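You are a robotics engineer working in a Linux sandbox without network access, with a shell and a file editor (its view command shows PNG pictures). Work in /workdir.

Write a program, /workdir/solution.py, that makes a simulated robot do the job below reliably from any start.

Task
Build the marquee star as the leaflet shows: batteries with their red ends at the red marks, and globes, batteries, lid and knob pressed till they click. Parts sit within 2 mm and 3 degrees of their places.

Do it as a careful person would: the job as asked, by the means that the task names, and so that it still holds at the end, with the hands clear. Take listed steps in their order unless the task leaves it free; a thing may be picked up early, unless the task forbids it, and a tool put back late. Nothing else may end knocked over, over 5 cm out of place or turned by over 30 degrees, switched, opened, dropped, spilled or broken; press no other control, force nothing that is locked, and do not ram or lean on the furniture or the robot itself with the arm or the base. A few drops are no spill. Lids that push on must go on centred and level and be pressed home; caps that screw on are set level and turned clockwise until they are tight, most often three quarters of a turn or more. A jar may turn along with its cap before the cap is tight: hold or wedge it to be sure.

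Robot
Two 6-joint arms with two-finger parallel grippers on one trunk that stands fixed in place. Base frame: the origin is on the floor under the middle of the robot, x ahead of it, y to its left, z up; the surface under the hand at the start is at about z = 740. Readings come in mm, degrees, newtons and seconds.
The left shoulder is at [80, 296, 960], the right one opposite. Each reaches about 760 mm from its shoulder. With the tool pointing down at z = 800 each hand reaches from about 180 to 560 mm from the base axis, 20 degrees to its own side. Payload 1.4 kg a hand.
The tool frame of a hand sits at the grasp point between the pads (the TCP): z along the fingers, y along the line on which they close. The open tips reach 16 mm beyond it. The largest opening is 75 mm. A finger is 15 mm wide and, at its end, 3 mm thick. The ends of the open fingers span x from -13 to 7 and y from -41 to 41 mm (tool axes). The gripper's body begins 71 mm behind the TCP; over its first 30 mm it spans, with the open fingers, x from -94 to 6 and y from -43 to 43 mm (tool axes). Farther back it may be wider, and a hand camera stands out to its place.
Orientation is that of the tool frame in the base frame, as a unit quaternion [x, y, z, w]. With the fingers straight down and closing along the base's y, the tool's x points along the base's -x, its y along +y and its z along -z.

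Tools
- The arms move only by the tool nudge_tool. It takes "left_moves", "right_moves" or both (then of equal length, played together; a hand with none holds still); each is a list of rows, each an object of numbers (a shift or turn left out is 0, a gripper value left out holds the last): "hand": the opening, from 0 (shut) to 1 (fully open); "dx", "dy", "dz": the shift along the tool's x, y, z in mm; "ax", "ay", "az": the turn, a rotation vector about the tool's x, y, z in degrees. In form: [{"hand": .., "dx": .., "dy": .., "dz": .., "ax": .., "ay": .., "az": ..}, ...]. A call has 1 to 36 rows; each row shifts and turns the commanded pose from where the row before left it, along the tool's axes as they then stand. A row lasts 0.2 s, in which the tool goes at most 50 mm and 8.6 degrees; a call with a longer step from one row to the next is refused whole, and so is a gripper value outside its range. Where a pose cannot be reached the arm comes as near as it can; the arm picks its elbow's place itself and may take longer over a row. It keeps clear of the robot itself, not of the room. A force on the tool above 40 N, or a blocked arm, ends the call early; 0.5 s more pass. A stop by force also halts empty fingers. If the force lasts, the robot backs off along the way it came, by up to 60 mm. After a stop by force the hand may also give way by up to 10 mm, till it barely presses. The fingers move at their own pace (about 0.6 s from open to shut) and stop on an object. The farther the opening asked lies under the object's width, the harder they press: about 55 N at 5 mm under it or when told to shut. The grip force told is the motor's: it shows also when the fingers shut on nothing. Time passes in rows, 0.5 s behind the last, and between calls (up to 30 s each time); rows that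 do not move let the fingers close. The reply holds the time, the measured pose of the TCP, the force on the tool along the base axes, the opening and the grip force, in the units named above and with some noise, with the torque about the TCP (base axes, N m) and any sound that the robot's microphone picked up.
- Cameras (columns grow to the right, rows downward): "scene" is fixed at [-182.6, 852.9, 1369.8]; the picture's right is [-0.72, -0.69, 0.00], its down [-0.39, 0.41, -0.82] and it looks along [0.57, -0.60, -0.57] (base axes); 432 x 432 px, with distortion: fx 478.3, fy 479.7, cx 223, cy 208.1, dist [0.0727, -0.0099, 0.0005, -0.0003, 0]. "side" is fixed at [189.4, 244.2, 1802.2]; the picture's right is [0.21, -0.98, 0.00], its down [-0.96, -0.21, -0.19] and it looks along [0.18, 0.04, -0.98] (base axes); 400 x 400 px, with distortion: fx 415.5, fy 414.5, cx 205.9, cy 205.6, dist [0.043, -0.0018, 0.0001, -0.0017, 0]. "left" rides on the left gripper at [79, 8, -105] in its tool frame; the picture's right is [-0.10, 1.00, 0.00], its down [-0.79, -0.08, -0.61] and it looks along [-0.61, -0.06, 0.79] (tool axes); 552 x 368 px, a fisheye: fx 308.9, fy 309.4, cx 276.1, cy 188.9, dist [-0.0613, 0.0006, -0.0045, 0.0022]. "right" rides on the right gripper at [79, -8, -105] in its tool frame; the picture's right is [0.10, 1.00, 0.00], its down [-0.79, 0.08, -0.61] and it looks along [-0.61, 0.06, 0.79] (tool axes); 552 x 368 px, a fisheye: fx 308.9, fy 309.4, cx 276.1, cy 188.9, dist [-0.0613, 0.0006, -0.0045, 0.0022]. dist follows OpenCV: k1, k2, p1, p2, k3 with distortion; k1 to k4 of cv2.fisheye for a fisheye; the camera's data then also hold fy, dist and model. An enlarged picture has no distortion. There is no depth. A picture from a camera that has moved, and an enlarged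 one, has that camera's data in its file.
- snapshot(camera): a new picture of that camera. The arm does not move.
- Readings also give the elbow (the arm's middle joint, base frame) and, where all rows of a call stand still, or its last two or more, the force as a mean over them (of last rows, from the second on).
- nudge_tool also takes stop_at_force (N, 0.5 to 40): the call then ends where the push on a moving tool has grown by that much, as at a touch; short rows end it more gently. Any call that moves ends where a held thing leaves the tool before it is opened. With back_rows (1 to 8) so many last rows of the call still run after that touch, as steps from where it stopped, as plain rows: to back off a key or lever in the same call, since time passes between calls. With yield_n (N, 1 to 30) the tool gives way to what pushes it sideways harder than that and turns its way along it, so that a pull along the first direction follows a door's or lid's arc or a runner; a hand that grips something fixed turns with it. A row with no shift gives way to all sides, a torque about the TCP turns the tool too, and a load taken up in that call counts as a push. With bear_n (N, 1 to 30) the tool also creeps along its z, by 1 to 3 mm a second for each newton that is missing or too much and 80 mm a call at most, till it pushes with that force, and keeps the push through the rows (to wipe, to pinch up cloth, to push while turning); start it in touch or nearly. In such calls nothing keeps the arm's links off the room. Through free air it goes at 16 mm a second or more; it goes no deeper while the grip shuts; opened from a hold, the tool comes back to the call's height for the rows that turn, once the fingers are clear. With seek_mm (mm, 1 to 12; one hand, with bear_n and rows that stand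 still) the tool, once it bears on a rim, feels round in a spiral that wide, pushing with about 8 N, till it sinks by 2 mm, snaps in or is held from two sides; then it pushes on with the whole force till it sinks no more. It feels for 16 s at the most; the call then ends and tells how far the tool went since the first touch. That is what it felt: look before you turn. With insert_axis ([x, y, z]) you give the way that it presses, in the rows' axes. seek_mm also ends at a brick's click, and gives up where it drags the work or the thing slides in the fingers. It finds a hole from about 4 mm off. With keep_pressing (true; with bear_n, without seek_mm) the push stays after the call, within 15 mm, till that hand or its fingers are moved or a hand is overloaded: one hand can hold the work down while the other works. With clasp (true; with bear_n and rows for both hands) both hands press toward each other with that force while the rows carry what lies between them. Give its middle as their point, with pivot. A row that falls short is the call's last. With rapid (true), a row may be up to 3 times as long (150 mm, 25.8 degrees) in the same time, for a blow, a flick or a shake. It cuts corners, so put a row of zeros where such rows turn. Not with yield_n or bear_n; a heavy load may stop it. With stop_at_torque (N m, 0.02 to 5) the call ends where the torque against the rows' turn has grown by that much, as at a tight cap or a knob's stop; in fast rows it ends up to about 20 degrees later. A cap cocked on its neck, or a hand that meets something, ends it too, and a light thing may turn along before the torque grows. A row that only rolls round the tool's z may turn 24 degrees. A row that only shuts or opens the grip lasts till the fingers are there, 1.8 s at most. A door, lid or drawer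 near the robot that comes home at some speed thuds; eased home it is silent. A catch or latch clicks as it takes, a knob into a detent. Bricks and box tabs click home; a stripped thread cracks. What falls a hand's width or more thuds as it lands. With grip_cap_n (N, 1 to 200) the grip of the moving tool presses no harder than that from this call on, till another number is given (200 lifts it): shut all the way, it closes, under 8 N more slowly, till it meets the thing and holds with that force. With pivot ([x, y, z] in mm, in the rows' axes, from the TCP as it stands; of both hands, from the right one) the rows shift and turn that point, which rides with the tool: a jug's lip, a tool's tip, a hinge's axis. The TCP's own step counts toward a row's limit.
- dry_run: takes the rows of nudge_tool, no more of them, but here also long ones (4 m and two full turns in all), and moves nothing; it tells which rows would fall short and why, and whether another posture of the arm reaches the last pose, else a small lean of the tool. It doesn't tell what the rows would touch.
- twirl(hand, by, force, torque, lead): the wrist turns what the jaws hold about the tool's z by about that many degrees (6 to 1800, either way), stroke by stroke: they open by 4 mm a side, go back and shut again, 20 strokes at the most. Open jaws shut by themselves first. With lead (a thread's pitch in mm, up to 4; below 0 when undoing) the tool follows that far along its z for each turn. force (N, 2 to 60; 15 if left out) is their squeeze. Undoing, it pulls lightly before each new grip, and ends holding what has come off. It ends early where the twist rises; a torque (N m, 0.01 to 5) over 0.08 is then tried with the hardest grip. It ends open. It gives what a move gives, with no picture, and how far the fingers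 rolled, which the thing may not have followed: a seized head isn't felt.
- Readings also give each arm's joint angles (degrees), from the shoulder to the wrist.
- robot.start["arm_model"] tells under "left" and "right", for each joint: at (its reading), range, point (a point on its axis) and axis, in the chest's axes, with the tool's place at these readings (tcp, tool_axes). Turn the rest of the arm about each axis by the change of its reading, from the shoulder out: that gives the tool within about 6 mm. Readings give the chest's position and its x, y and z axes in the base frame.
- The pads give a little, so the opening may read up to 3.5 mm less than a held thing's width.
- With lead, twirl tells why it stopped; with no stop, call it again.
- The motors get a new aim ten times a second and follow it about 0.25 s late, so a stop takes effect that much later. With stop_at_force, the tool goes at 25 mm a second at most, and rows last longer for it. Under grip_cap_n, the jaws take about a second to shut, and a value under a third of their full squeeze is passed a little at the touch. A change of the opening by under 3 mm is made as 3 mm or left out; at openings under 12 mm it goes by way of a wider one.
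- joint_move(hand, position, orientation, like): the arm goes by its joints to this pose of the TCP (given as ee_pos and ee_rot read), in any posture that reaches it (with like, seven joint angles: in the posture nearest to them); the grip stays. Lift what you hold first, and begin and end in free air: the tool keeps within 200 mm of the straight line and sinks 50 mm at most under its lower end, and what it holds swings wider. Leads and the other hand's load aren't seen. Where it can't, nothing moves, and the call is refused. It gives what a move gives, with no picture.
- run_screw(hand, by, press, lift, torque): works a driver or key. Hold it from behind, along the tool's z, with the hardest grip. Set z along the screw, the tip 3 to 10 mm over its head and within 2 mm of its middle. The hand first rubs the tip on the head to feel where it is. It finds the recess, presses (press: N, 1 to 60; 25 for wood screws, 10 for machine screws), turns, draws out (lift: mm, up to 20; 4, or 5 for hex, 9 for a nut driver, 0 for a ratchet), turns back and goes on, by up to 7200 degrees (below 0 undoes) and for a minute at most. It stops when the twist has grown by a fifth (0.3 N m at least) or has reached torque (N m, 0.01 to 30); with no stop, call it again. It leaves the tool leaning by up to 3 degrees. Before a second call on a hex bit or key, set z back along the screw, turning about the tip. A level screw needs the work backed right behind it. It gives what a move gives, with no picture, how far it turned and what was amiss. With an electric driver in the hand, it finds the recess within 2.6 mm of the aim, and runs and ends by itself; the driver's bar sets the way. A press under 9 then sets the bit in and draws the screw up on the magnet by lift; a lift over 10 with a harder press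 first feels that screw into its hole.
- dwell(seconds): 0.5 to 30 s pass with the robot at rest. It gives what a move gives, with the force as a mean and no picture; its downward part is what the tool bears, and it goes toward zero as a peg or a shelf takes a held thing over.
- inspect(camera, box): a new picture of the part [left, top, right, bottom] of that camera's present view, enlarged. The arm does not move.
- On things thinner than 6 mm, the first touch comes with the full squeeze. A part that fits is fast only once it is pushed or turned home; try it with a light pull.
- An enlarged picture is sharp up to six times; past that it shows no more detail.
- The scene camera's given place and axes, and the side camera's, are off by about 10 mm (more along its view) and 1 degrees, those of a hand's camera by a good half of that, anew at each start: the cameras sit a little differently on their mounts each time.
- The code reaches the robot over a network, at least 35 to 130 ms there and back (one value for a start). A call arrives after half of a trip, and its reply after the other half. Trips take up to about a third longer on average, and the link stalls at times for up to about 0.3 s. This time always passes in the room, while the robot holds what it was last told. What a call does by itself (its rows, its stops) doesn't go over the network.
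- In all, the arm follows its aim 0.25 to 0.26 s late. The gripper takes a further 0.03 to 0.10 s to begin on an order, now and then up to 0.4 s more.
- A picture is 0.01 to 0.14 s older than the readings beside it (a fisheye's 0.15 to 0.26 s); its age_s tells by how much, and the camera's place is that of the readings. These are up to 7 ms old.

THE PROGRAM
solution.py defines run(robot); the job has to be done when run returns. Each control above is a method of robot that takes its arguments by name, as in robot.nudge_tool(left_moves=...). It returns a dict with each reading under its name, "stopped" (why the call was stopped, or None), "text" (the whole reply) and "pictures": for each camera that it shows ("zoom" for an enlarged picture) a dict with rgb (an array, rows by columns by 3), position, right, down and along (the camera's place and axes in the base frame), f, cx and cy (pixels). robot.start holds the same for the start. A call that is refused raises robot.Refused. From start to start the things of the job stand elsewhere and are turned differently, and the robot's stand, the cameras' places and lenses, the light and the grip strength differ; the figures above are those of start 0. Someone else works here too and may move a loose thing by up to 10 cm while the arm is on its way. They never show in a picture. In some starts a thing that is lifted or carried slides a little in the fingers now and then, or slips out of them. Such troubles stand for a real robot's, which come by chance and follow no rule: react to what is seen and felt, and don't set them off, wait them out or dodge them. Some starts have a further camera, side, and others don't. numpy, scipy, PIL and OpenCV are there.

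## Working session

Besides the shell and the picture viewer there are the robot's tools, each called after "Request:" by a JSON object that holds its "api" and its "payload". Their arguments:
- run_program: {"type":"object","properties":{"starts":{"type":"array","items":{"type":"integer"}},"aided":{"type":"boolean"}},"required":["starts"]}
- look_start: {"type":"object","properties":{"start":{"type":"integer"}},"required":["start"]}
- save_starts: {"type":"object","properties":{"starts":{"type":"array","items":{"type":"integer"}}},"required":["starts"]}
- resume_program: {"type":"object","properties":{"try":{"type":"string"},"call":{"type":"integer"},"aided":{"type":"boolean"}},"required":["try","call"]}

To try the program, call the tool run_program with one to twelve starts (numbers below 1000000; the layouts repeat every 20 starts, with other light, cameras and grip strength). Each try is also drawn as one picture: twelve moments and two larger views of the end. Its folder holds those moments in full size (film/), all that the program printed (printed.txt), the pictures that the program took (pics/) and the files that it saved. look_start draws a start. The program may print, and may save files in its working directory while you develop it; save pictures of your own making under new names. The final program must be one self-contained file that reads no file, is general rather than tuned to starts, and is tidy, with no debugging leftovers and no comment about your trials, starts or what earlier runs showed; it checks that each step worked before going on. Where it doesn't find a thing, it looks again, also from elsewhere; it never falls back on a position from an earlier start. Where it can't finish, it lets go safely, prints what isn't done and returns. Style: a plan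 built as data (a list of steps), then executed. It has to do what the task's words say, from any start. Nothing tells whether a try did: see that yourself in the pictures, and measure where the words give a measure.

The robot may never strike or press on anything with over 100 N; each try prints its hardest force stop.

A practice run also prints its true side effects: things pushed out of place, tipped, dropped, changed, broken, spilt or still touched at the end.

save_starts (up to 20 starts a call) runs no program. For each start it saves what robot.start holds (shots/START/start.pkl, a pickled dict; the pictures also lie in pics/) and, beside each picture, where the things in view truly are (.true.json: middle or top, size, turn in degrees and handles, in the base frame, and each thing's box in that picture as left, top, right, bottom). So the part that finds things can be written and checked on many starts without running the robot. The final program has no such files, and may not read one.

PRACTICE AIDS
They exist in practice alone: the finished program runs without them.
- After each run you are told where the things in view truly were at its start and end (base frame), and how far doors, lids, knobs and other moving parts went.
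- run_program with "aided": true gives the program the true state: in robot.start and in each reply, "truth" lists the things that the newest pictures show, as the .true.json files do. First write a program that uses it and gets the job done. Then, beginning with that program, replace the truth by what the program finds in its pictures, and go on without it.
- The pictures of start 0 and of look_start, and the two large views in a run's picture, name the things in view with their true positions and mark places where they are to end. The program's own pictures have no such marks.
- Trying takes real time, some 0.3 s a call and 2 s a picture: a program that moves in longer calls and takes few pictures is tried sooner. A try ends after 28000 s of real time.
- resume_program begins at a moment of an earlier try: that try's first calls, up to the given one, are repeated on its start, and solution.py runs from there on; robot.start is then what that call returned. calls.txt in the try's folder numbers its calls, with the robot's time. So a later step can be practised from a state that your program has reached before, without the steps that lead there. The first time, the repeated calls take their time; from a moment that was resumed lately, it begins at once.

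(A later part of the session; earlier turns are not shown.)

Request:
{"api": "run_program", "payload": {"starts": [212,213,214,215,216,217,218,219,223,225,231,221], "aided": true}}

```text
start 212: the program ran to its end; ended at 1141 s after 503 calls; force stops 0; side effects: none; picture: runs/037_start212/film.png
truly, at the start (base frame, mm): star backboard middle [472.0, 264.0, 751.0], turned -92.0 degrees; glitter liner middle [444.0, 597.0, 781.0], turned -36.0 degrees; star rim middle [476.0, 526.0, 759.0], turned 147.0 degrees; white globe middle [551.0, 76.0, 759.0], turned -45.0 degrees; pink globe middle [605.0, -14.0, 758.0], turned -24.0 degrees; white globe middle [570.0, -63.0, 758.0], turned -29.0 degrees; white globe middle [521.0, 31.0, 758.0], turned -64.0 degrees; pink globe middle [513.0, -21.0, 758.0], turned 87.0 degrees; battery middle [384.0, 11.0, 760.0], turned -87.0 degrees; battery middle [428.0, 13.0, 760.0], turned -87.0 degrees; battery middle [472.0, 16.0, 760.0], turned -87.0 degrees; battery lid middle [411.0, -103.0, 755.0], turned -87.0 degrees; dimmer knob middle [501.0, -121.0, 754.0], turned 6.0 degrees; globe tray middle [486.0, -44.0, 749.0], turned -87.0 degrees; star tray middle [461.0, 545.0, 753.0], turned -89.0 degrees; folded teal t-shirt middle [680.0, -404.0, 771.0], turned -89.0 degrees
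truly, at the end (base frame, mm): star backboard middle [471.0, 264.0, 751.0], turned -92.0 degrees; glitter liner middle [500.0, 273.0, 760.0], turned -20.0 degrees; star rim middle [499.0, 253.0, 758.0], turned -164.0 degrees; white globe middle [454.0, 297.0, 769.0], turned 127.0 degrees; pink globe middle [515.0, 314.0, 769.0], turned -12.0 degrees; white globe middle [452.0, 233.0, 769.0], turned -57.0 degrees; white globe middle [551.0, 262.0, 769.0], turned -78.0 degrees; pink globe middle [512.0, 212.0, 769.0], turned 128.0 degrees; battery middle [370.0, 282.0, 754.0], turned -93.0 degrees; battery middle [388.0, 281.0, 755.0], turned -91.0 degrees; battery middle [352.0, 283.0, 754.0], turned -93.0 degrees; battery lid middle [370.0, 282.0, 765.0], turned 88.0 degrees; dimmer knob middle [368.0, 222.0, 759.0], turned -9.0 degrees; star tray middle [461.0, 545.0, 753.0], turned -89.0 degrees
all steps done

start 213: the program ran to its end; ended at 1170 s after 474 calls; force stops 0; side effects: none; picture: runs/037_start213/film.png
truly, at the start (base frame, mm): star backboard middle [355.0, 201.0, 751.0], turned -89.0 degrees; glitter liner middle [366.0, 452.0, 781.0], turned -104.0 degrees; star rim middle [371.0, 510.0, 759.0], turned -11.0 degrees; white globe middle [509.0, -61.0, 758.0], turned -19.0 degrees; pink globe middle [490.0, -106.0, 758.0], turned 150.0 degrees; white globe middle [547.0, -162.0, 752.0], turned -138.0 degrees; white globe middle [438.0, -41.0, 758.0], turned 28.0 degrees; pink globe middle [433.0, -228.0, 758.0], turned 112.0 degrees; battery middle [295.0, -71.0, 760.0], turned -91.0 degrees; battery middle [339.0, -71.0, 760.0], turned -91.0 degrees; battery middle [383.0, -72.0, 760.0], turned -91.0 degrees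; battery lid middle [314.0, -186.0, 755.0], turned -91.0 degrees; dimmer knob middle [381.0, -196.0, 754.0], turned 37.0 degrees; globe tray middle [393.0, -132.0, 749.0], turned -91.0 degrees; marquee leaflet middle [685.0, 183.0, 873.0], turned -93.0 degrees; star tray middle [361.0, 481.0, 753.0], turned -89.0 degrees
truly, at the end (base frame, mm): star backboard middle [354.0, 201.0, 751.0], turned -89.0 degrees; glitter liner middle [389.0, 202.0, 760.0], turned -89.0 degrees; star rim middle [390.0, 201.0, 758.0], turned -89.0 degrees; white globe middle [336.0, 233.0, 769.0], turned 101.0 degrees; pink globe middle [397.0, 150.0, 769.0], turned 112.0 degrees; white globe middle [337.0, 169.0, 769.0], turned -78.0 degrees; white globe middle [434.0, 202.0, 769.0], turned 79.0 degrees; pink globe middle [396.0, 253.0, 769.0], turned 134.0 degrees; battery middle [253.0, 214.0, 754.0], turned -89.0 degrees; battery middle [271.0, 214.0, 754.0], turned -89.0 degrees; battery middle [235.0, 214.0, 754.0], turned -89.0 degrees; battery lid middle [253.0, 214.0, 765.0], turned -90.0 degrees; dimmer knob middle [254.0, 154.0, 759.0], turned -127.0 degrees; star tray middle [361.0, 481.0, 753.0], turned -89.0 degrees; folded teal t-shirt middle [580.0, -455.0, 771.0], turned -89.0 degrees; folded teal t-shirt middle [590.0, -451.0, 750.0], turned -91.0 degrees
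all steps done

start 214: the program ran to its end; ended at 1171 s after 500 calls; force stops 0; side effects: none; picture: runs/037_start214/film.png
truly, at the start (base frame, mm): star backboard middle [444.0, 233.0, 751.0], turned -88.0 degrees; glitter liner middle [452.0, 520.0, 781.0], turned -58.0 degrees; star rim middle [467.0, 529.0, 759.0], turned -170.0 degrees; white globe middle [561.0, 29.0, 758.0], turned -157.0 degrees; pink globe middle [540.0, -25.0, 761.0], turned -85.0 degrees; white globe middle [616.0, -185.0, 752.0], turned 74.0 degrees; white globe middle [491.0, -20.0, 758.0], turned 30.0 degrees; pink globe middle [482.0, -97.0, 758.0], turned -101.0 degrees; battery middle [342.0, 19.0, 760.0], turned -85.0 degrees; battery middle [386.0, 23.0, 760.0], turned -85.0 degrees; battery middle [430.0, 26.0, 760.0], turned -85.0 degrees; battery lid middle [372.0, -94.0, 755.0], turned -85.0 degrees; dimmer knob middle [450.0, -51.0, 754.0], turned 111.0 degrees; globe tray middle [445.0, -33.0, 749.0], turned -85.0 degrees; folded teal t-shirt middle [630.0, -405.0, 771.0], turned -89.0 degrees; folded teal t-shirt middle [640.0, -401.0, 750.0], turned -91.0 degrees
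truly, at the end (base frame, mm): star backboard middle [443.0, 234.0, 751.0], turned -89.0 degrees; glitter liner middle [478.0, 235.0, 760.0], turned -89.0 degrees; star rim middle [461.0, 228.0, 758.0], turned 128.0 degrees; white globe middle [523.0, 236.0, 769.0], turned -143.0 degrees; pink globe middle [484.0, 286.0, 769.0], turned -69.0 degrees; white globe middle [424.0, 265.0, 769.0], turned -178.0 degrees; white globe middle [426.0, 202.0, 769.0], turned -97.0 degrees; pink globe middle [487.0, 183.0, 769.0], turned 132.0 degrees; battery middle [342.0, 245.0, 754.0], turned -89.0 degrees; battery middle [360.0, 246.0, 754.0], turned -89.0 degrees; battery middle [323.0, 245.0, 754.0], turned -88.0 degrees; battery lid middle [342.0, 245.0, 765.0], turned -88.0 degrees; dimmer knob middle [343.0, 185.0, 759.0], turned -178.0 degrees; star tray middle [442.0, 524.0, 753.0], turned -94.0 degrees
all steps done

start 215: the program ran to its end; ended at 1275 s after 504 calls; force stops 0; side effects: none; picture: runs/037_start215/film.png
truly, at the start (base frame, mm): star backboard middle [450.0, 130.0, 751.0], turned -90.0 degrees; glitter liner middle [442.0, 382.0, 775.0], turned -89.0 degrees; star rim middle [443.0, 382.0, 759.0], turned -89.0 degrees; white globe middle [526.0, -12.0, 758.0], turned 130.0 degrees; pink globe middle [532.0, -85.0, 758.0], turned 9.0 degrees; white globe middle [631.0, -160.0, 752.0], turned -173.0 degrees; white globe middle [449.0, -52.0, 758.0], turned -48.0 degrees; pink globe middle [479.0, -227.0, 758.0], turned 41.0 degrees; battery middle [336.0, -68.0, 760.0], turned -88.0 degrees; battery middle [380.0, -67.0, 760.0], turned -88.0 degrees; battery middle [424.0, -65.0, 760.0], turned -88.0 degrees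; battery lid middle [361.0, -182.0, 755.0], turned -88.0 degrees; dimmer knob middle [423.0, -144.0, 754.0], turned -88.0 degrees; globe tray middle [437.0, -125.0, 749.0], turned -88.0 degrees; star tray middle [437.0, 382.0, 753.0], turned -89.0 degrees; marquee leaflet middle [741.0, 122.0, 873.0], turned -89.0 degrees
truly, at the end (base frame, mm): star backboard middle [449.0, 130.0, 751.0], turned -90.0 degrees; glitter liner middle [477.0, 121.0, 760.0], turned -162.0 degrees; star rim middle [478.0, 120.0, 758.0], turned -162.0 degrees; white globe middle [431.0, 98.0, 769.0], turned -7.0 degrees; pink globe middle [491.0, 181.0, 769.0], turned 51.0 degrees; white globe middle [431.0, 162.0, 769.0], turned 15.0 degrees; white globe middle [529.0, 130.0, 769.0], turned -137.0 degrees; pink globe middle [492.0, 79.0, 769.0], turned 105.0 degrees; battery middle [348.0, 144.0, 754.0], turned -90.0 degrees; battery middle [366.0, 144.0, 754.0], turned -90.0 degrees; battery middle [330.0, 144.0, 754.0], turned -90.0 degrees; battery lid middle [348.0, 144.0, 765.0], turned -90.0 degrees; dimmer knob middle [348.0, 84.0, 759.0], turned -150.0 degrees; star tray middle [437.0, 382.0, 753.0], turned -89.0 degrees
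all steps done

start 216: the program ran to its end; ended at 1106 s after 452 calls; force stops 0; side effects: none; picture: runs/037_start216/film.png
truly, at the start (base frame, mm): star backboard middle [296.0, 168.0, 751.0], turned -91.0 degrees; glitter liner middle [333.0, 464.0, 775.0], turned -98.0 degrees; star rim middle [333.0, 464.0, 759.0], turned -98.0 degrees; white globe middle [403.0, -19.0, 758.0], turned 83.0 degrees; pink globe middle [451.0, -126.0, 759.0], turned -118.0 degrees; white globe middle [404.0, -228.0, 758.0], turned 86.0 degrees; white globe middle [374.0, -73.0, 761.0], turned -98.0 degrees; pink globe middle [374.0, -114.0, 758.0], turned 98.0 degrees; battery middle [240.0, -28.0, 760.0], turned -98.0 degrees; battery middle [284.0, -35.0, 760.0], turned -98.0 degrees; battery middle [327.0, -41.0, 760.0], turned -98.0 degrees; battery lid middle [271.0, -144.0, 755.0], turned 57.0 degrees; dimmer knob middle [316.0, -216.0, 754.0], turned 85.0 degrees; globe tray middle [329.0, -102.0, 749.0], turned -98.0 degrees; marquee leaflet middle [637.0, 173.0, 873.0], turned -90.0 degrees; folded teal t-shirt middle [530.0, -455.0, 771.0], turned -89.0 degrees
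truly, at the end (base frame, mm): star backboard middle [329.0, 166.0, 751.0], turned -86.0 degrees; glitter liner middle [347.0, 162.0, 760.0], turned 130.0 degrees; star rim middle [346.0, 161.0, 758.0], turned 130.0 degrees; white globe middle [309.0, 197.0, 769.0], turned 34.0 degrees; pink globe middle [368.0, 220.0, 769.0], turned -35.0 degrees; white globe middle [313.0, 133.0, 769.0], turned -87.0 degrees; white globe middle [408.0, 171.0, 769.0], turned -139.0 degrees; pink globe middle [374.0, 118.0, 769.0], turned 10.0 degrees; battery middle [227.0, 173.0, 754.0], turned -86.0 degrees; battery middle [245.0, 175.0, 754.0], turned -87.0 degrees; battery middle [209.0, 172.0, 754.0], turned -86.0 degrees; battery lid middle [227.0, 173.0, 765.0], turned -87.0 degrees; dimmer knob middle [231.0, 114.0, 759.0], turned -22.0 degrees; star tray middle [328.0, 465.0, 753.0], turned -98.0 degrees; folded teal t-shirt middle [530.0, -455.0, 771.0], turned -89.0 degrees; folded teal t-shirt middle [540.0, -451.0, 750.0], turned -91.0 degrees
all steps done

start 217: the program ran to its end; ended at 1288 s after 542 calls; force stops 0; side effects: none; picture: runs/037_start217/film.png
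truly, at the start (base frame, mm): star backboard middle [320.0, 223.0, 751.0], turned -94.0 degrees; glitter liner middle [315.0, 502.0, 775.0], turned -88.0 degrees; star rim middle [316.0, 502.0, 759.0], turned -88.0 degrees; white globe middle [462.0, 69.0, 758.0], turned 72.0 degrees; pink globe middle [513.0, -46.0, 752.0], turned -155.0 degrees; white globe middle [533.0, -120.0, 752.0], turned 121.0 degrees; white globe middle [397.0, 16.0, 758.0], turned 93.0 degrees; pink globe middle [392.0, -37.0, 758.0], turned 77.0 degrees; battery middle [246.0, 15.0, 760.0], turned -90.0 degrees; battery middle [290.0, 15.0, 760.0], turned -90.0 degrees; battery middle [334.0, 15.0, 760.0], turned -90.0 degrees; battery lid middle [257.0, -94.0, 755.0], turned 101.0 degrees; dimmer knob middle [323.0, -104.0, 754.0], turned 51.0 degrees; folded teal t-shirt middle [530.0, -404.0, 771.0], turned -89.0 degrees; folded teal t-shirt middle [540.0, -400.0, 750.0], turned -91.0 degrees; marquee leaflet middle [632.0, 246.0, 873.0], turned -95.0 degrees
truly, at the end (base frame, mm): star backboard middle [345.0, 224.0, 751.0], turned -97.0 degrees; glitter liner middle [372.0, 212.0, 760.0], turned -169.0 degrees; star rim middle [375.0, 231.0, 758.0], turned -24.0 degrees; white globe middle [324.0, 195.0, 769.0], turned 141.0 degrees; pink globe middle [393.0, 271.0, 769.0], turned 75.0 degrees; white globe middle [425.0, 215.0, 769.0], turned -37.0 degrees; white globe middle [331.0, 258.0, 769.0], turned -87.0 degrees; pink globe middle [382.0, 168.0, 769.0], turned 84.0 degrees; battery middle [228.0, 252.0, 754.0], turned -97.0 degrees; battery middle [264.0, 248.0, 754.0], turned -96.0 degrees; battery middle [246.0, 250.0, 754.0], turned -97.0 degrees; battery lid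 middle [246.0, 250.0, 765.0], turned 84.0 degrees; dimmer knob middle [240.0, 190.0, 759.0], turned 140.0 degrees; star tray middle [311.0, 501.0, 753.0], turned -88.0 degrees; folded teal t-shirt middle [530.0, -404.0, 771.0], turned -89.0 degrees; folded teal t-shirt middle [540.0, -400.0, 750.0], turned -91.0 degrees
all steps done

start 218: the program ran to its end; ended at 1416 s after 594 calls; force stops 0; side effects: none; picture: runs/037_start218/film.png
truly, at the start (base frame, mm): star backboard middle [363.0, 195.0, 751.0], turned -85.0 degrees; glitter liner middle [376.0, 487.0, 781.0], turned -98.0 degrees; star rim middle [346.0, 500.0, 759.0], turned 153.0 degrees; white globe middle [493.0, -5.0, 758.0], turned 121.0 degrees; pink globe middle [571.0, -150.0, 752.0], turned 53.0 degrees; white globe middle [494.0, -211.0, 758.0], turned 156.0 degrees; white globe middle [430.0, -22.0, 758.0], turned 85.0 degrees; pink globe middle [429.0, -112.0, 758.0], turned 2.0 degrees; battery middle [294.0, -27.0, 760.0], turned -96.0 degrees; battery middle [338.0, -32.0, 760.0], turned -96.0 degrees; battery middle [382.0, -36.0, 760.0], turned -96.0 degrees; battery lid middle [302.0, -143.0, 755.0], turned -96.0 degrees; dimmer knob middle [370.0, -171.0, 754.0], turned -96.0 degrees; globe tray middle [386.0, -97.0, 749.0], turned -96.0 degrees; marquee leaflet middle [666.0, 182.0, 873.0], turned -87.0 degrees; star tray middle [371.0, 494.0, 753.0], turned -92.0 degrees
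truly, at the end (base frame, mm): star backboard middle [363.0, 195.0, 751.0], turned -85.0 degrees; glitter liner middle [398.0, 198.0, 760.0], turned -85.0 degrees; star rim middle [399.0, 198.0, 758.0], turned -85.0 degrees; white globe middle [348.0, 162.0, 769.0], turned -54.0 degrees; pink globe middle [401.0, 250.0, 769.0], turned -140.0 degrees; white globe middle [343.0, 225.0, 769.0], turned 15.0 degrees; white globe middle [443.0, 202.0, 769.0], turned -173.0 degrees; pink globe middle [410.0, 147.0, 769.0], turned -108.0 degrees; battery middle [261.0, 200.0, 754.0], turned -85.0 degrees; battery middle [279.0, 201.0, 754.0], turned -85.0 degrees; battery middle [243.0, 198.0, 754.0], turned -85.0 degrees; battery lid middle [261.0, 200.0, 765.0], turned -85.0 degrees; dimmer knob middle [267.0, 140.0, 759.0], turned 139.0 degrees; star tray middle [371.0, 494.0, 753.0], turned -92.0 degrees; folded teal t-shirt middle [580.0, -454.0, 771.0], turned -89.0 degrees; folded teal t-shirt middle [590.0, -450.0, 750.0], turned -91.0 degrees
all steps done

start 219: the program ran to its end; ended at 1055 s after 434 calls; force stops 0; side effects: none; picture: runs/037_start219/film.png
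truly, at the start (base frame, mm): star backboard middle [441.0, 69.0, 751.0], turned -86.0 degrees; glitter liner middle [441.0, 350.0, 775.0], turned -88.0 degrees; star rim middle [441.0, 350.0, 759.0], turned -88.0 degrees; white globe middle [537.0, -103.0, 758.0], turned 89.0 degrees; pink globe middle [528.0, -199.0, 761.0], turned -84.0 degrees; white globe middle [523.0, -250.0, 758.0], turned 46.0 degrees; white globe middle [454.0, -133.0, 758.0], turned -107.0 degrees; pink globe middle [429.0, -231.0, 758.0], turned 7.0 degrees; battery middle [329.0, -160.0, 760.0], turned -84.0 degrees; battery middle [372.0, -155.0, 760.0], turned -84.0 degrees; battery middle [416.0, -150.0, 760.0], turned -84.0 degrees; battery lid middle [335.0, -246.0, 755.0], turned 92.0 degrees; dimmer knob middle [403.0, -302.0, 754.0], turned 26.0 degrees; globe tray middle [433.0, -209.0, 749.0], turned -84.0 degrees; star tray middle [436.0, 349.0, 753.0], turned -88.0 degrees
truly, at the end (base frame, mm): star backboard middle [380.0, 62.0, 751.0], turned -82.0 degrees; glitter liner middle [398.0, 59.0, 760.0], turned 134.0 degrees; star rim middle [410.0, 56.0, 758.0], turned -154.0 degrees; white globe middle [367.0, 28.0, 769.0], turned -102.0 degrees; pink globe middle [415.0, 118.0, 769.0], turned -6.0 degrees; white globe middle [358.0, 90.0, 769.0], turned 158.0 degrees; white globe middle [459.0, 72.0, 769.0], turned 8.0 degrees; pink globe middle [429.0, 16.0, 769.0], turned -152.0 degrees; battery middle [278.0, 62.0, 754.0], turned -81.0 degrees; battery middle [296.0, 64.0, 754.0], turned -81.0 degrees; battery middle [260.0, 59.0, 754.0], turned -82.0 degrees; battery lid middle [278.0, 62.0, 765.0], turned 98.0 degrees; dimmer knob middle [286.0, 2.0, 759.0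], turned 83.0 degrees; star tray middle [436.0, 349.0, 753.0], turned -88.0 degrees; globe tray middle [433.0, -209.0, 749.0], turned -84.0 degrees
all steps done

start 223: the program ran to its end; ended at 1369 s after 583 calls; force stops 0; side effects: none; picture: runs/037_start223/film.png
truly, at the start (base frame, mm): star backboard middle [468.0, 95.0, 751.0], turned -90.0 degrees; glitter liner middle [477.0, 374.0, 781.0], turned -77.0 degrees; star rim middle [489.0, 380.0, 759.0], turned -124.0 degrees; white globe middle [608.0, -108.0, 758.0], turned 151.0 degrees; pink globe middle [589.0, -163.0, 758.0], turned 88.0 degrees; white globe middle [565.0, -358.0, 753.0], turned -13.0 degrees; white globe middle [553.0, -105.0, 758.0], turned 138.0 degrees; pink globe middle [528.0, -205.0, 758.0], turned -132.0 degrees; battery middle [396.0, -135.0, 760.0], turned -90.0 degrees; battery middle [440.0, -135.0, 760.0], turned -90.0 degrees; battery middle [484.0, -135.0, 760.0], turned -90.0 degrees; battery lid middle [404.0, -233.0, 755.0], turned 14.0 degrees; dimmer knob middle [472.0, -222.0, 754.0], turned 98.0 degrees; globe tray middle [495.0, -195.0, 749.0], turned -90.0 degrees; star tray middle [474.0, 374.0, 753.0], turned -82.0 degrees; folded teal t-shirt middle [680.0, -555.0, 771.0], turned -89.0 degrees
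truly, at the end (base frame, mm): star backboard middle [468.0, 95.0, 751.0], turned -90.0 degrees; glitter liner middle [497.0, 85.0, 760.0], turned -162.0 degrees; star rim middle [497.0, 104.0, 758.0], turned -18.0 degrees; white globe middle [451.0, 126.0, 769.0], turned -174.0 degrees; pink globe middle [511.0, 43.0, 769.0], turned 141.0 degrees; white globe middle [450.0, 63.0, 769.0], turned -63.0 degrees; white globe middle [548.0, 94.0, 769.0], turned 35.0 degrees; pink globe middle [511.0, 146.0, 769.0], turned 129.0 degrees; battery middle [385.0, 109.0, 754.0], turned -89.0 degrees; battery middle [367.0, 109.0, 754.0], turned -90.0 degrees; battery middle [349.0, 109.0, 754.0], turned -89.0 degrees; battery lid middle [367.0, 109.0, 765.0], turned 90.0 degrees; dimmer knob middle [367.0, 49.0, 759.0], turned -51.0 degrees; star tray middle [474.0, 374.0, 753.0], turned -82.0 degrees
all steps done

start 225: the program ran to its end; ended at 1189 s after 490 calls; force stops 0; side effects: none; picture: runs/037_start225/film.png
truly, at the start (base frame, mm): star backboard middle [353.0, 127.0, 751.0], turned -89.0 degrees; glitter liner middle [380.0, 448.0, 775.0], turned -87.0 degrees; star rim middle [381.0, 448.0, 759.0], turned -87.0 degrees; white globe middle [482.0, -61.0, 759.0], turned -147.0 degrees; pink globe middle [561.0, -174.0, 752.0], turned 2.0 degrees; white globe middle [512.0, -393.0, 752.0], turned 83.0 degrees; white globe middle [404.0, -137.0, 758.0], turned -161.0 degrees; pink globe middle [446.0, -203.0, 758.0], turned 99.0 degrees; battery middle [296.0, -85.0, 760.0], turned -90.0 degrees; battery middle [340.0, -85.0, 760.0], turned -90.0 degrees; battery middle [384.0, -85.0, 760.0], turned -90.0 degrees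; battery lid middle [317.0, -200.0, 755.0], turned -90.0 degrees; dimmer knob middle [381.0, -243.0, 754.0], turned -116.0 degrees; globe tray middle [395.0, -145.0, 749.0], turned -90.0 degrees; star tray middle [376.0, 447.0, 753.0], turned -87.0 degrees
truly, at the end (base frame, mm): star backboard middle [353.0, 127.0, 751.0], turned -88.0 degrees; glitter liner middle [382.0, 119.0, 760.0], turned -160.0 degrees; star rim middle [381.0, 137.0, 758.0], turned -16.0 degrees; white globe middle [433.0, 129.0, 769.0], turned 32.0 degrees; pink globe middle [397.0, 77.0, 769.0], turned 100.0 degrees; white globe middle [336.0, 94.0, 769.0], turned 146.0 degrees; white globe middle [334.0, 158.0, 769.0], turned 172.0 degrees; pink globe middle [394.0, 179.0, 769.0], turned -50.0 degrees; battery middle [251.0, 138.0, 754.0], turned -88.0 degrees; battery middle [269.0, 138.0, 754.0], turned -88.0 degrees; battery middle [233.0, 137.0, 754.0], turned -88.0 degrees; battery lid middle [251.0, 138.0, 765.0], turned -88.0 degrees; dimmer knob middle [253.0, 78.0, 759.0], turned -73.0 degrees; star tray middle [376.0, 447.0, 753.0], turned -87.0 degrees; folded teal t-shirt middle [581.0, -506.0, 771.0], turned -89.0 degrees
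all steps done

start 231: the program ran to its end; ended at 1181 s after 506 calls; force stops 0; side effects: none; picture: runs/037_start231/film.png
truly, at the start (base frame, mm): star backboard middle [420.0, 49.0, 751.0], turned -98.0 degrees; glitter liner middle [439.0, 369.0, 781.0], turned -103.0 degrees; star rim middle [410.0, 365.0, 759.0], turned 80.0 degrees; white globe middle [542.0, -136.0, 758.0], turned -139.0 degrees; pink globe middle [530.0, -226.0, 761.0], turned -90.0 degrees; white globe middle [595.0, -309.0, 752.0], turned -30.0 degrees; white globe middle [481.0, -160.0, 758.0], turned 139.0 degrees; pink globe middle [494.0, -286.0, 758.0], turned -133.0 degrees; battery middle [336.0, -165.0, 760.0], turned -90.0 degrees; battery middle [380.0, -165.0, 760.0], turned -90.0 degrees; battery middle [424.0, -165.0, 760.0], turned -90.0 degrees; battery lid middle [359.0, -294.0, 755.0], turned -102.0 degrees; dimmer knob middle [432.0, -322.0, 754.0], turned -109.0 degrees; globe tray middle [435.0, -225.0, 749.0], turned -90.0 degrees; star tray middle [435.0, 372.0, 753.0], turned -103.0 degrees
truly, at the end (base frame, mm): star backboard middle [419.0, 49.0, 751.0], turned -98.0 degrees; glitter liner middle [448.0, 54.0, 760.0], turned -26.0 degrees; star rim middle [436.0, 41.0, 758.0], turned 118.0 degrees; white globe middle [498.0, 38.0, 769.0], turned -41.0 degrees; pink globe middle [468.0, 94.0, 769.0], turned -61.0 degrees; white globe middle [397.0, 20.0, 769.0], turned -64.0 degrees; white globe middle [406.0, 83.0, 769.0], turned 176.0 degrees; pink globe middle [455.0, -8.0, 769.0], turned 160.0 degrees; battery middle [303.0, 79.0, 754.0], turned -99.0 degrees; battery middle [339.0, 74.0, 754.0], turned -98.0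 degrees; battery middle [321.0, 76.0, 754.0], turned -98.0 degrees; battery lid middle [321.0, 76.0, 765.0], turned -97.0 degrees; dimmer knob middle [313.0, 17.0, 759.0], turned -138.0 degrees; star tray middle [435.0, 372.0, 753.0], turned -103.0 degrees; globe tray middle [435.0, -225.0, 749.0], turned -90.0 degrees; folded teal t-shirt middle [630.0, -555.0, 771.0], turned -89.0 degrees
all steps done

start 221: the program ran to its end; ended at 1050 s after 453 calls; force stops 0; side effects: none; picture: runs/037_start221/film.png
truly, at the start (base frame, mm): star backboard middle [324.0, 160.0, 751.0], turned -97.0 degrees; glitter liner middle [326.0, 454.0, 778.0], turned -90.0 degrees; star rim middle [309.0, 460.0, 759.0], turned 54.0 degrees; white globe middle [469.0, -4.0, 752.0], turned -16.0 degrees; pink globe middle [423.0, -192.0, 761.0], turned -98.0 degrees; white globe middle [426.0, -255.0, 758.0], turned 151.0 degrees; white globe middle [411.0, -135.0, 758.0], turned -60.0 degrees; pink globe middle [363.0, -219.0, 761.0], turned -98.0 degrees; battery middle [239.0, -106.0, 760.0], turned -98.0 degrees; battery middle [282.0, -112.0, 760.0], turned -98.0 degrees; battery middle [326.0, -118.0, 760.0], turned -98.0 degrees; battery lid middle [244.0, -188.0, 755.0], turned -111.0 degrees; dimmer knob middle [261.0, -261.0, 754.0], turned 8.0 degrees; globe tray middle [328.0, -179.0, 749.0], turned -98.0 degrees; folded teal t-shirt middle [530.0, -505.0, 771.0], turned -89.0 degrees; folded teal t-shirt middle [540.0, -501.0, 750.0], turned -91.0 degrees
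truly, at the end (base frame, mm): star backboard middle [343.0, 160.0, 751.0], turned -97.0 degrees; glitter liner middle [360.0, 152.0, 760.0], turned 119.0 degrees; star rim middle [374.0, 166.0, 758.0], turned -25.0 degrees; white globe middle [423.0, 150.0, 769.0], turned 93.0 degrees; pink globe middle [379.0, 103.0, 769.0], turned -85.0 degrees; white globe middle [322.0, 130.0, 769.0], turned 17.0 degrees; white globe middle [330.0, 193.0, 769.0], turned 83.0 degrees; pink globe middle [392.0, 205.0, 769.0], turned -67.0 degrees; battery middle [227.0, 188.0, 754.0], turned -97.0 degrees; battery middle [245.0, 186.0, 754.0], turned -96.0 degrees; battery middle [262.0, 184.0, 754.0], turned -98.0 degrees; battery lid middle [245.0, 186.0, 765.0], turned -97.0 degrees; dimmer knob middle [237.0, 127.0, 759.0], turned -22.0 degrees; star tray middle [334.0, 451.0, 753.0], turned -78.0 degrees; folded teal t-shirt middle [530.0, -505.0, 771.0], turned -89.0 degrees; folded teal t-shirt middle [540.0, -501.0, 750.0], turned -91.0 degrees
all steps done
```

```bash
cd /workdir && ls && cat tr.sh && ./tr.sh 037 | head -150
```

```text
build.py
ca.py
cal1.pkl
cal2.pkl
cb.py
cc.py
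cd.py
cv.py
dev
dev_bak1
dev_bak2
dev_bak3
dev_bak4
dev_bak5
dev_bak6
dev_bak7
dev_bak8
ed.py
en.py
final.py
final_v1.py
fm.py
ins.py
lf.py
lf2.py
lg.sh
mont.py
off.py
off_old.py
pb.py
pb2.py
pb3.py
pb4.py
pb5.py
pb6.py
pb7.py
pb8.py
pics
pl9.py
probe_d.pkl
runs
shots
solution.py
start0
survey.py
t.py
tb.py
tc.py
te.py
te2.py
te3.py
tg.py
tj.py
tn.py
tn2.py
tp.py
tplan.py
tq.py
tr.sh
tt.py
v
zs.py
#!/bin/bash
# tr.sh run : troubles in short
for d in runs/$1*; do echo "== $d"; grep -v "^ *[0-9]* *[0-9.]* \(  \|[a-zL]\|CHECK\)" $d/out.txt | grep -v "yaw.*axis\|^ *File\|^    \|^$\|heard: snap$\|REPLY stops so far[^/]*$\|heard: snap . stops\|Traceback\|first touch" | sed 's/^ *\([0-9]*\) *[0-9.]* DONE \([0-9]*\).*/D\2@\1/' | cut -c1-${2:-170} | uniq -c | sed 's/^ *1 //' | tr '\n' '|' ; echo; done
== runs/037_start212
D0@104|D1@133|D2@169|D3@207|D4@261|white globe at the lower left: no hand can get at the white globe|D5@318|D6@357|D7@381|D8@403|D9@426|      2 battery lid: the lid is not where it was|D10@482|D11@501|real 1997.0387008190155 cpu 139.758893287|
== runs/037_start213
D0@107|D1@129|D2@165|D3@214|D4@260|D5@294|D6@350|D7@374|D8@397|D9@434|D10@452|D11@472|real 1983.213501214981 cpu 179.874233553|
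== runs/037_start214
D0@117|D1@137|D2@167|D3@191|D4@226|white globe at the lower left: the white globe is not where it was|D5@306|D6@355|D7@382|D8@408|lower battery: the battery sits awkwardly in the hand|D9@455|D10@474|D11@498|real 2011.8175213336945 cpu 143.969462055|
== runs/037_start215
D0@105|D1@128|D2@180|D3@214|D4@270|D5@321|white globe at the lower right: the white globe is not where it was|D6@386|D7@413|D8@439|D9@462|D10@482|D11@502|real 2066.74281001091 cpu 168.440673533|
== runs/037_start216
D0@100|D1@122|D2@140|D3@173|D4@222|D5@273|D6@312|D7@349|D8@374|D9@398|D10@431|D11@450|real 1962.630301952362 cpu 169.745458199|
== runs/037_start217
D0@132|D1@168|white globe at the top: the white globe is not where it was|D2@226|D3@248|D4@296|D5@350|D6@403|D7@442|D8@470|D9@496|D10@516|D11@540|real 2153.8279526233673 cpu 216.945097269|
== runs/037_start218
D0@122|rim round the liner: the rim is not where it was|D1@148|D2@204|D3@240|pink globe on the right: the pink globe does not go in|white globe at the lower left: the white globe is not where it was|D4@400|D5@431|D6@479|D7@502|D8@527|D9@550|D10@569|D11@592|real 2471.6454524993896 cpu 235.953201955|
== runs/037_start219
D0@116|D1@140|D2@175|D3@197|D4@228|D5@276|D6@325|D7@348|D8@370|D9@394|D10@414|D11@432|real 1884.8799884319305 cpu 176.788710236|
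== runs/037_start221
D0@106|D1@129|D2@165|D3@184|D4@206|D5@240|D6@297|middle battery: the backboard is not where it was|upper battery: the backboard is not where it was|D7@347|D8@372|D9@412|D10@432|D11@451|real 1869.0212304592133 cpu 193.018798429|
== runs/037_start223
D0@110|D1@130|D2@184|D3@252|D4@304|D5@353|white globe at the lower right: no hand can get at the white globe|D6@444|D7@474|D8@510|D9@536|D10@556|D11@581|real 2272.9267218112946 cpu 181.244250989|
== runs/037_start225
D0@121|D1@140|D2@177|D3@234|D4@271|D5@308|D6@344|D7@369|D8@393|D9@430|D10@453|D11@488|real 2053.838410615921 cpu 186.474291024|
== runs/037_start231
D0@155|D1@176|D2@210|D3@271|D4@304|D5@349|D6@396|D7@422|D8@445|D9@468|D10@486|D11@504|real 2073.799829006195 cpu 210.442938455|
```

```bash
cd /workdir && grep -n "pink globe on the right" -B40 -A30 runs/037_start218/out.txt | cut -c1-220 | sed -n 1,140p
```

```text
218- 205  495.2 LEG pink globe on the left: right cost 7.5 last False w 24.6 take [ 562.65 -145.    761.63] z [ 0.49 -0.4  -0.78] put [427.4    1.86 773.99] z [ 0.38 -0.32 -0.87]
219- 208  521.3 neck 3.6 tilt 81 bearing 141 upright -31.9 rival -17.9
220- 208  521.3 sight pink globe share 0.85 length 79 off [ 3.19 -0.31 -0.86  0.   -3.    0.  ] at [ 569.12 -149.83  749.03] axis [-0.77  0.62  0.16] error 3.3 hue 0.27 [f083]
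221- 208  521.3 neck 4.6 tilt 81 bearing 141 upright -31.6 rival -17.9
222- 208  521.3 sight pink globe share 0.89 length 79 off [ 0.   -0.32 -0.59  0.   -3.    0.  ] at [ 569.18 -149.87  752.24] axis [-0.77  0.62  0.16] error 0.1 hue 0.27 [f084]
223- 208  521.3 take changes by [-1.09  0.32  0.39 -0.    3.    0.  ] cost 4.2
224- 209  525.9    settle 0 [-0.52  0.05  0.59] turn 0.28
225- 210  527.7 gripped width 23.0 for 24.6 miss [-0.45 -0.36 -0.3 ] force [0.65 0.57 0.45]
226- 211  530.3 lifted width 23.0 force [-0.9  0.  -1. ]
227- 214  540.4 held pink globe share 0.94 length 60 off [-1.22 -0.05  1.98 -0.13  0.16  0.53] in tool [ 0.54  0.09 10.47] [f085]
228- 214  540.4 set-down changes by [-0.54 -0.04  1.53  0.26  0.03  0.26] costs [3.79 3.77 3.75 3.73] tilt 15
229- 215  543.9    settle 0 [-1.08 -1.73 -3.59] turn 0.39
230- 216  545.5    touch 2.5 force [-3.5 -5.1  4. ]
231- 216  545.5 set down miss [-1.43 -2.27  0.91] force [-3.5 -5.1  4. ]
232- 218  550.5 LEG pink globe on the left: left cost 0.5 last True w 24.6 take [423.95  -1.44 775.19] z [ 0.26  0.   -0.97] put [397.89 251.96 781.49] z [ 0.25 -0.07 -0.97]
233- 221  570.9 neck 4.2 tilt 0 bearing 24 upright 4.2 rival -16.3
234- 221  570.9 sight pink globe share 0.99 length 86 off [-0.74  0.6   1.24  0.    0.   24.  ] at [426.32  -0.84 764.84] axis [0. 0. 1.] error -1.2 hue 0.19 [f086]
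235- 221  570.9 take changes by [ 0.72  0.6  -0.19  0.    0.    0.  ] cost 3.2
236- 222  574.8    settle 0 [-0.92  0.68 -0.4 ] turn 0.25
237- 223  576.6 gripped width 22.7 for 24.6 miss [-0.8   0.6  -0.38] force [0.02 0.32 2.44]
238- 224  579.2 lifted width 22.7 force [-0.5  0.2 -1.6]
239- 226  583.9 board share 0.81 length 1533 off [-0.67 -0.24 -1.76 -0.33 -0.03 -0.14] [f087]
240- 227  583.9 held pink globe share 0.82 length 66 off [ 0.37 -0.09 -1.48 -0.25 -1.33 -0.52] in tool [-0.98  0.03 13.38] [f088]
241- 227  583.9 put changes by [ 1.18  0.46 -1.28  0.05  1.82 -0.02] cost 4.3 miss [ 2.01 -0.92 38.13] turn 1.6 lead [-0.44  0.11  0.  ]
242- 228  587.7    settle 0 [-0.71 -0.07  0.03] turn 0.21
243- 229  590.3    settle 1 [ 1.39 -0.18  0.63] turn 0.28
244- 230  593.0    settle 2 [ 0.18 -0.04 -1.04] turn 0.28
245- 231  593.0 held pink globe share 0.70 length 70 off [-0.09  0.05 -0.08 -1.65 -0.74 -0.08] in tool [-0.86  0.04 13.43] [f089]
246- 231  593.0 put changes by [-0.43 -0.29 -0.07 -1.19  1.33  0.28] cost 4.2 miss [ 0.38 -0.47 10.89] turn 1.6 lead [-0.44  0.11  0.  ]
247- 232  596.0    settle 0 [0.55 0.36 1.32] turn 0.42
248- 233  596.0 held pink globe share 0.70 length 68 off [ 0.06  0.04 -0.06 -0.24  0.32  0.16] in tool [-0.88  0.1  13.5 ] [f090]
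249- 233  596.0 put changes by [ 0.07 -0.14 -0.06 -0.34 -0.2   0.07] cost 4.2 miss [ 0.52  0.31 13.26] turn 0.5 lead [-0.44  0.11  0.  ]
250- 234  598.1 down miss [ 0.37 -1.33  2.75] force [0.1 0.6 3.5]
251- 235  599.7 bear 4 z 753.9 ceiling 757.2 force [-0.56  0.01  6.06]
252- 236  601.4 bear 8 z 753.0 ceiling 757.2 force [-0.68  0.24 11.45]
253- 237  603.0 REPLY heard: snap
254- 237  603.0 bear 13 z 751.8 ceiling 757.2 force [-0.37  0.65 17.45]
255- 238  604.7 relaxed miss [ 0.7  -0.75  1.4 ] force [0.52 0.02 1.94]
256- 240  609.2 DONE 3 pink globe on the left
257- 241  610.3 CHECKPOINT c4
258: 241  610.3 LEG pink globe on the right: right cost 7.6 last False w 24.6 take [ 430.5  -124.3   767.49] z [-0.03  0.64 -0.77] put [318.47 -82.35 773.43] z [-0.54  0.2  -0.82]
259- 244  625.2 neck 10.1 tilt 90 bearing 273 upright -31.0 rival -16.8
260- 244  625.2 sight pink globe share 1.00 length 83 off [ 2.46 -2.26 -1.67  0.    0.    0.  ] at [ 427.75 -115.06  755.84] axis [ 0.05 -1.    0.  ] error 2.5 hue 0.18 [f091]
261- 244  625.2 take changes by [-1.28  2.26  1.07  0.    0.   -0.  ] cost 4.6
262- 245  629.2    settle 0 [-0.9   0.58 -0.74] turn 0.41
263- 246  631.1 gripped width 23.0 for 24.6 miss [-0.2   1.4  -1.56] force [ 0.69 -0.54  1.53]
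264- 247  633.7 lifted width 23.0 force [-0.1 -1.1 -1.2]
265- 249  641.4 held pink globe share 0.91 length 59 off [ 0.37 -0.17 -0.61 -0.25 -0.17  0.77] in tool [-0.22  0.08 11.71] [f092]
266- 249  641.4 set-down changes by [ 0.24 -0.07  0.29  0.06 -0.1   0.07] costs [4.41 4.41 4.41 4.41] tilt 15
267- 250  644.8    settle 0 [-0.66  0.22 -0.68] turn 0.37
268- 251  646.5    touch 5.8 force [-1.4 -0.7  1.1]
269- 252  648.1    touch 0.1 force [ 0.  -0.5  2.8]
270- 252  648.1 set down miss [0.98 1.06 0.34] force [ 0.  -0.5  2.8]
271: 256  657.1 LEG pink globe on the right: left cost 0.1 last True w 24.6 take [316.34 -80.9  775.55] z [ 0.08  0.03 -1.  ] put [409.63 149.1  781.63] z [ 0.08  0.02 -1.  ]
272- 259  668.1 neck 3.7 tilt 0 bearing 24 upright 3.7 rival -16.7
273- 259  668.1 sight pink globe share 1.00 length 84 off [ 2.83 -2.12  2.53  0.    0.   24.  ] at [320.15 -82.66 766.13] axis [0. 0. 1.] error -2.5 hue 0.20 [f093]
274- 259  668.1 neck 3.6 tilt 0 bearing 24 upright 3.6 rival -16.7
275- 259  668.1 sight pink globe share 1.00 length 85 off [ 2.81 -2.12  0.04  0.    0.   24.  ] at [320.12 -82.67 763.64] axis [0. 0. 1.] error -0.0 hue 0.20 [f094]
276- 259  668.1 take changes by [-1.9  -2.95  0.17 -0.    0.    0.  ] cost 3.1
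277- 260  672.4    settle 0 [ 1.08 -1.32  0.68] turn 0.14
278- 261  675.5    settle 1 [-0.68  0.86 -1.13] turn 0.40
279- 262  677.5 gripped width 23.0 for 24.6 miss [-0.75  0.62 -1.47] force [-1.12  1.78  0.84]
280- 263  680.1 lifted width 23.0 force [-0.1  0.4 -1.3]
281- 265  684.6 board share 0.66 length 1274 off [-0.74  0.66 -1.13 -0.26  0.03  0.2 ] [f095]
282- 266  684.6 board widely share 0.78 length 1226 off [-0.32  0.34 -1.4  -0.66 -0.17  0.17] [f096]
283- 268  684.6 held pink globe share 0.85 length 67 off [-0.21  0.03 -1.03 -0.66 -1.51 -0.64] in tool [-0.14 -0.07 11.9 ] [f097]
284- 268  684.6 put changes by [-0.69  0.57 -0.54 -0.98  1.45  0.08] cost 3.2 miss [ 1.07 -1.18 37.54] turn 1.8 lead [-0.59 -0.02  0.  ]
285- 269  690.4    settle 0 [-0.1  -0.12  1.71] turn 0.45
286- 270  693.0    settle 1 [-0.66 -0.05 -0.29] turn 0.33
287- 271  693.0 held pink globe share 0.59 length 63 off [-0.02  0.24  0.2  -0.44 -0.18  0.  ] in tool [-0.13  0.17 11.71] [f098]
288- 271  693.0 slipped? share 0.60 length 64 off [-1.22  0.47  1.58 -0.99 -1.28 -1.08] [f099]
289- 271  693.0 put changes by [-0.06 -0.33  0.19 -0.43  0.2   0.03] cost 3.4 miss [-0.65  0.07 11.91] turn 0.6 lead [-0.59 -0.02  0.  ]
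290- 272  695.1 down miss [-0.79  0.18  8.71] force [ 0.4 -0.7  6.4]
291- 273  696.5 bear 4 z 761.5 ceiling 757.9 force [ 1.24 -0.12  7.46]
292- 274  698.0 relaxed miss [-0.37  1.18  9.5 ] force [ 0.04 -0.06  0.6 ]
293- 276  699.6 board share 0.70 length 1178 off [-0.67  0.12 -0.49 -0.26 -0.05  0.15] [f100]
294- 277  699.6 board widely share 0.78 length 1221 off [-0.47 -0.11 -0.93 -0.51 -0.07  0.14] [f101]
295- 278  699.6 held pink globe share 0.67 length 67 off [-0.65  0.11  0.69 -0.24 -0.56  0.18] in tool [ 0.49  0.26 10.99] [f102]
296- 278  699.6 put changes by [-0.22  0.55  0.09 -0.15  0.55  0.02] cost 3.6 miss [-1.32  0.84 16.67] turn 1.0 lead [-1.45 -0.29  0.  ]
297- 279  703.9    settle 0 [-0.22  0.24  0.32] turn 0.27
298- 280  703.9 held pink globe share 0.64 length 62 off [ 0.06 -0.13  0.06  0.31  0.7  -0.09] in tool [ 0.42  0.13 10.92] [f103]
299- 280  703.9 slipped? share 0.64 length 67 off [ 0.41 -0.15 -0.46  0.26  0.69  0.01] [f104]
300- 280  703.9 put changes by [ 0.21  0.18  0.06  0.26 -0.72 -0.03] cost 3.5 miss [-0.35  0.15 12.39] turn 0.7 lead [-1.45 -0.29  0.  ]
301- 281  706.2 down miss [0.02 0.21 8.96] force [0.7 0.4 7. ]
--
324- 299  728.8 down miss [-0.12 -0.08  8.93] force [-0.6  0.4  7.2]
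325- 300  730.2 bear 4 z 762.1 ceiling 758.5 force [ 0.62 -0.08  6.77]
326- 301  731.7 relaxed miss [0.16 0.9  9.72] force [-1.34  0.64  0.09]
327- 303  733.3 board share 0.67 length 1248 off [-0.27  0.19 -0.36 -0.2   0.01  0.11] [f116]
328- 304  733.3 board widely share 0.77 length 1272 off [ 0.01 -0.08 -0.76 -0.48 -0.1   0.06] [f117]
329- 305  733.3 held pink globe share 0.63 length 66 off [ 0.64 -0.39 -1.02  1.08  1.05  0.47] in tool [-0.28 -0.12 12.15] [f118]
330- 305  733.3 slipped? share 0.66 length 66 off [ 1.37 -0.51 -1.97  1.32  1.45 -1.16] [f119]
331- 305  733.3 put changes by [ 0.46 -1.76 -1.27  1.   -1.18 -0.08] cost 3.4 miss [-1.71  3.49 14.78] turn 2.1 lead [-0.2  -1.27  0.  ]
332- 306  737.9    settle 0 [ 0.38 -0.02  0.12] turn 0.37
333- 307  737.9 held pink globe share 0.67 length 65 off [ 0.05  0.01 -0.04  0.31  0.03  0.06] in tool [-0.33 -0.1  12.19] [f120]
334- 307  737.9 put changes by [ 0.06  0.05 -0.05  0.31 -0.05 -0.02] cost 3.3 miss [ 0.38  0.1  12.07] turn 0.4 lead [-0.2  -1.27  0.  ]
335- 308  739.7 down miss [0.11 0.27 7.39] force [0.2 0.6 6.3]
336- 309  741.2 bear 4 z 760.8 ceiling 758.7 force [0.49 0.01 6.48]
337- 310  742.7 relaxed miss [0.56 1.75 8.19] force [ 0.59 -0.4  -0.1 ]
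338- 312  744.4 board share 0.70 length 1191 off [-0.14  0.12 -0.49 -0.25 -0.03 -0.09] [f121]
339- 313  744.4 board widely share 0.79 length 1235 off [ 0.09 -0.16 -0.87 -0.54 -0.09 -0.11] [f122]
340- 314  744.4 held pink globe share 0.72 length 68 off [-0.02 -0.03 -0.03  0.07 -0.24 -0.02] in tool [-0.31 -0.14 12.22] [f123]
341- 314  744.4 put changes by [ 1.78  1.47 -0.03  0.12  0.29 -0.01] cost 4.2 miss [ 1.74  1.14 15.68] turn 0.5 lead [-2.42 -0.54  0.  ]
342- 315  749.0    settle 0 [-0.1   0.28 -0.69] turn 0.33
343- 316  749.0 held pink globe share 0.69 length 66 off [ 0.08  0.22  0.17 -0.65  0.05 -0.04] in tool [-0.38  0.09 12.05] [f124]
344- 316  749.0 put changes by [ 0.07 -0.36  0.17 -0.65  0.    0.04] cost 5.2 miss [-0.05  0.32 11.48] turn 0.9 lead [-2.42 -0.54  0.  ]
345- 317  750.8 down miss [ 0.28 -0.13  7.9 ] force [-0.4  0.9  5.9]
346- 318  752.3 bear 4 z 761.3 ceiling 758.6 force [ 0.65 -0.16  6.25]
347- 319  753.7 relaxed miss [0.59 0.63 8.62] force [-0.27  0.25 -0.03]
348- 321  755.4 board share 0.68 length 1267 off [ 0.74 -0.18 -0.62 -0.26 -0.04 -0.06] [f125]
349- 322  755.4 board widely share 0.76 length 1284 off [ 0.94 -0.44 -1.05 -0.53 -0.05 -0.07] [f126]
350- 323  755.4 held pink globe share 0.81 length 68 off [-0.03 -0.22 -0.23  0.69 -0.08  0.04] in tool [-0.36 -0.14 12.28] [f127]
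351- 323  755.4 put changes by [-3.87 -0.28  0.12  0.7   0.03 -0.05] cost 3.8 miss [-3.41  0.26 16.62] turn 0.4 lead [1.63 0.62 0.  ]
352- 324  759.8    settle 0 [-0.79  0.15 -0.68] turn 0.36
353- 325  762.6    settle 1 [1.25 0.77 0.55] turn 0.28
354- 326  765.4    settle 2 [-0.51 -0.72 -0.65] turn 0.19
355- 327  765.4 held pink globe share 0.57 length 67 off [ 0.02  0.15  0.04 -0.45 -0.08  0.02] in tool [-0.36  0.01 12.24] [f128]
356- 327  765.4 slipped? share 0.61 length 68 off [ 2.97  0.07 -2.78 -1.01  6.47  2.77] [f129]
357- 327  765.4 put changes by [-0.02 -0.24  0.04 -0.44  0.12  0.03] cost 4.0 miss [-0.48 -0.69 11.39] turn 0.5 lead [1.63 0.62 0.  ]
358- 328  768.8    settle 0 [-0.19  0.35  0.55] turn 0.19
359- 329  768.8 held pink globe share 0.69 length 65 off [-0.07  0.04  0.03 -0.1  -0.3   0.03] in tool [-0.3   0.04 12.21] [f130]
360- 329  768.8 put changes by [-0.13 -0.04  0.03 -0.07  0.31  0.01] cost 4.0 miss [-0.17  0.37 12.58] turn 0.3 lead [1.63 0.62 0.  ]
361- 330  770.8 down miss [0.23 0.53 7.75] force [-2.   0.6  5.8]
362- 331  772.2 bear 4 z 760.9 ceiling 758.4 force [-0.46 -0.09  6.54]
363- 332  773.7 relaxed miss [0.32 1.58 8.61] force [-1.95  0.97  0.41]
364:pink globe on the right: the pink globe does not go in
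365- 336  785.9    settle 0 [-0.68  1.25  0.72] turn 0.42
366- 337  787.5    touch 5.1 force [0.7 0.2 2.4]
367- 338  789.1    touch 0.4 force [-2.   2.6  4.3]
368- 338  789.1 set down miss [-0.49  0.97  2.16] force [-2.   2.6  4.3]
369- 340  794.3 LEG white globe at the lower left: right cost 11.4 last False w 24.6 take [488.38  -5.49 769.5 ] z [ 0.32  0.16 -0.93] put [486.    10.   768.69] z [ 0.    0.5  -0.87]
370- 343  817.8 neck 24.5 tilt 96 bearing 30 upright -11.2 rival -6.2
371- 343  817.8 sight white globe share 0.99 length 88 off [ 0.97 -0.48  0.35 -2.97 -3.   -0.39] at [492.6   -3.88 757.28] axis [ 0.86  0.5  -0.1 ] error 1.0 hue 0.24 [f131]
372- 343  817.8 take changes by [ 0.44 -0.8   0.09 -1.49 -2.99 -2.59] cost 3.9
373- 344  822.1    settle 0 [-0.15  0.34  0.63] turn 0.31
374- 345  823.9 gripped width 23.0 for 24.6 miss [ 0.02  0.09 -0.2 ] force [0.42 0.27 1.65]
375- 346  826.6 lifted width 23.0 force [-0.5 -1.  -0.8]
376- 348  831.7 held white globe share 0.81 length 63 off [ 1.14  0.11  1.2  -0.56 -5.52  0.75] in tool [-0.18  0.13 14.14] [f132]
377- 348  831.7 set-down changes by [-1.19 -0.03 -2.09  0.44  5.54  0.76] costs [4.01 3.87 3.79 3.79] tilt 90
378- 349  835.4    settle 0 [-0.99  0.66 -2.17] turn 0.19
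```

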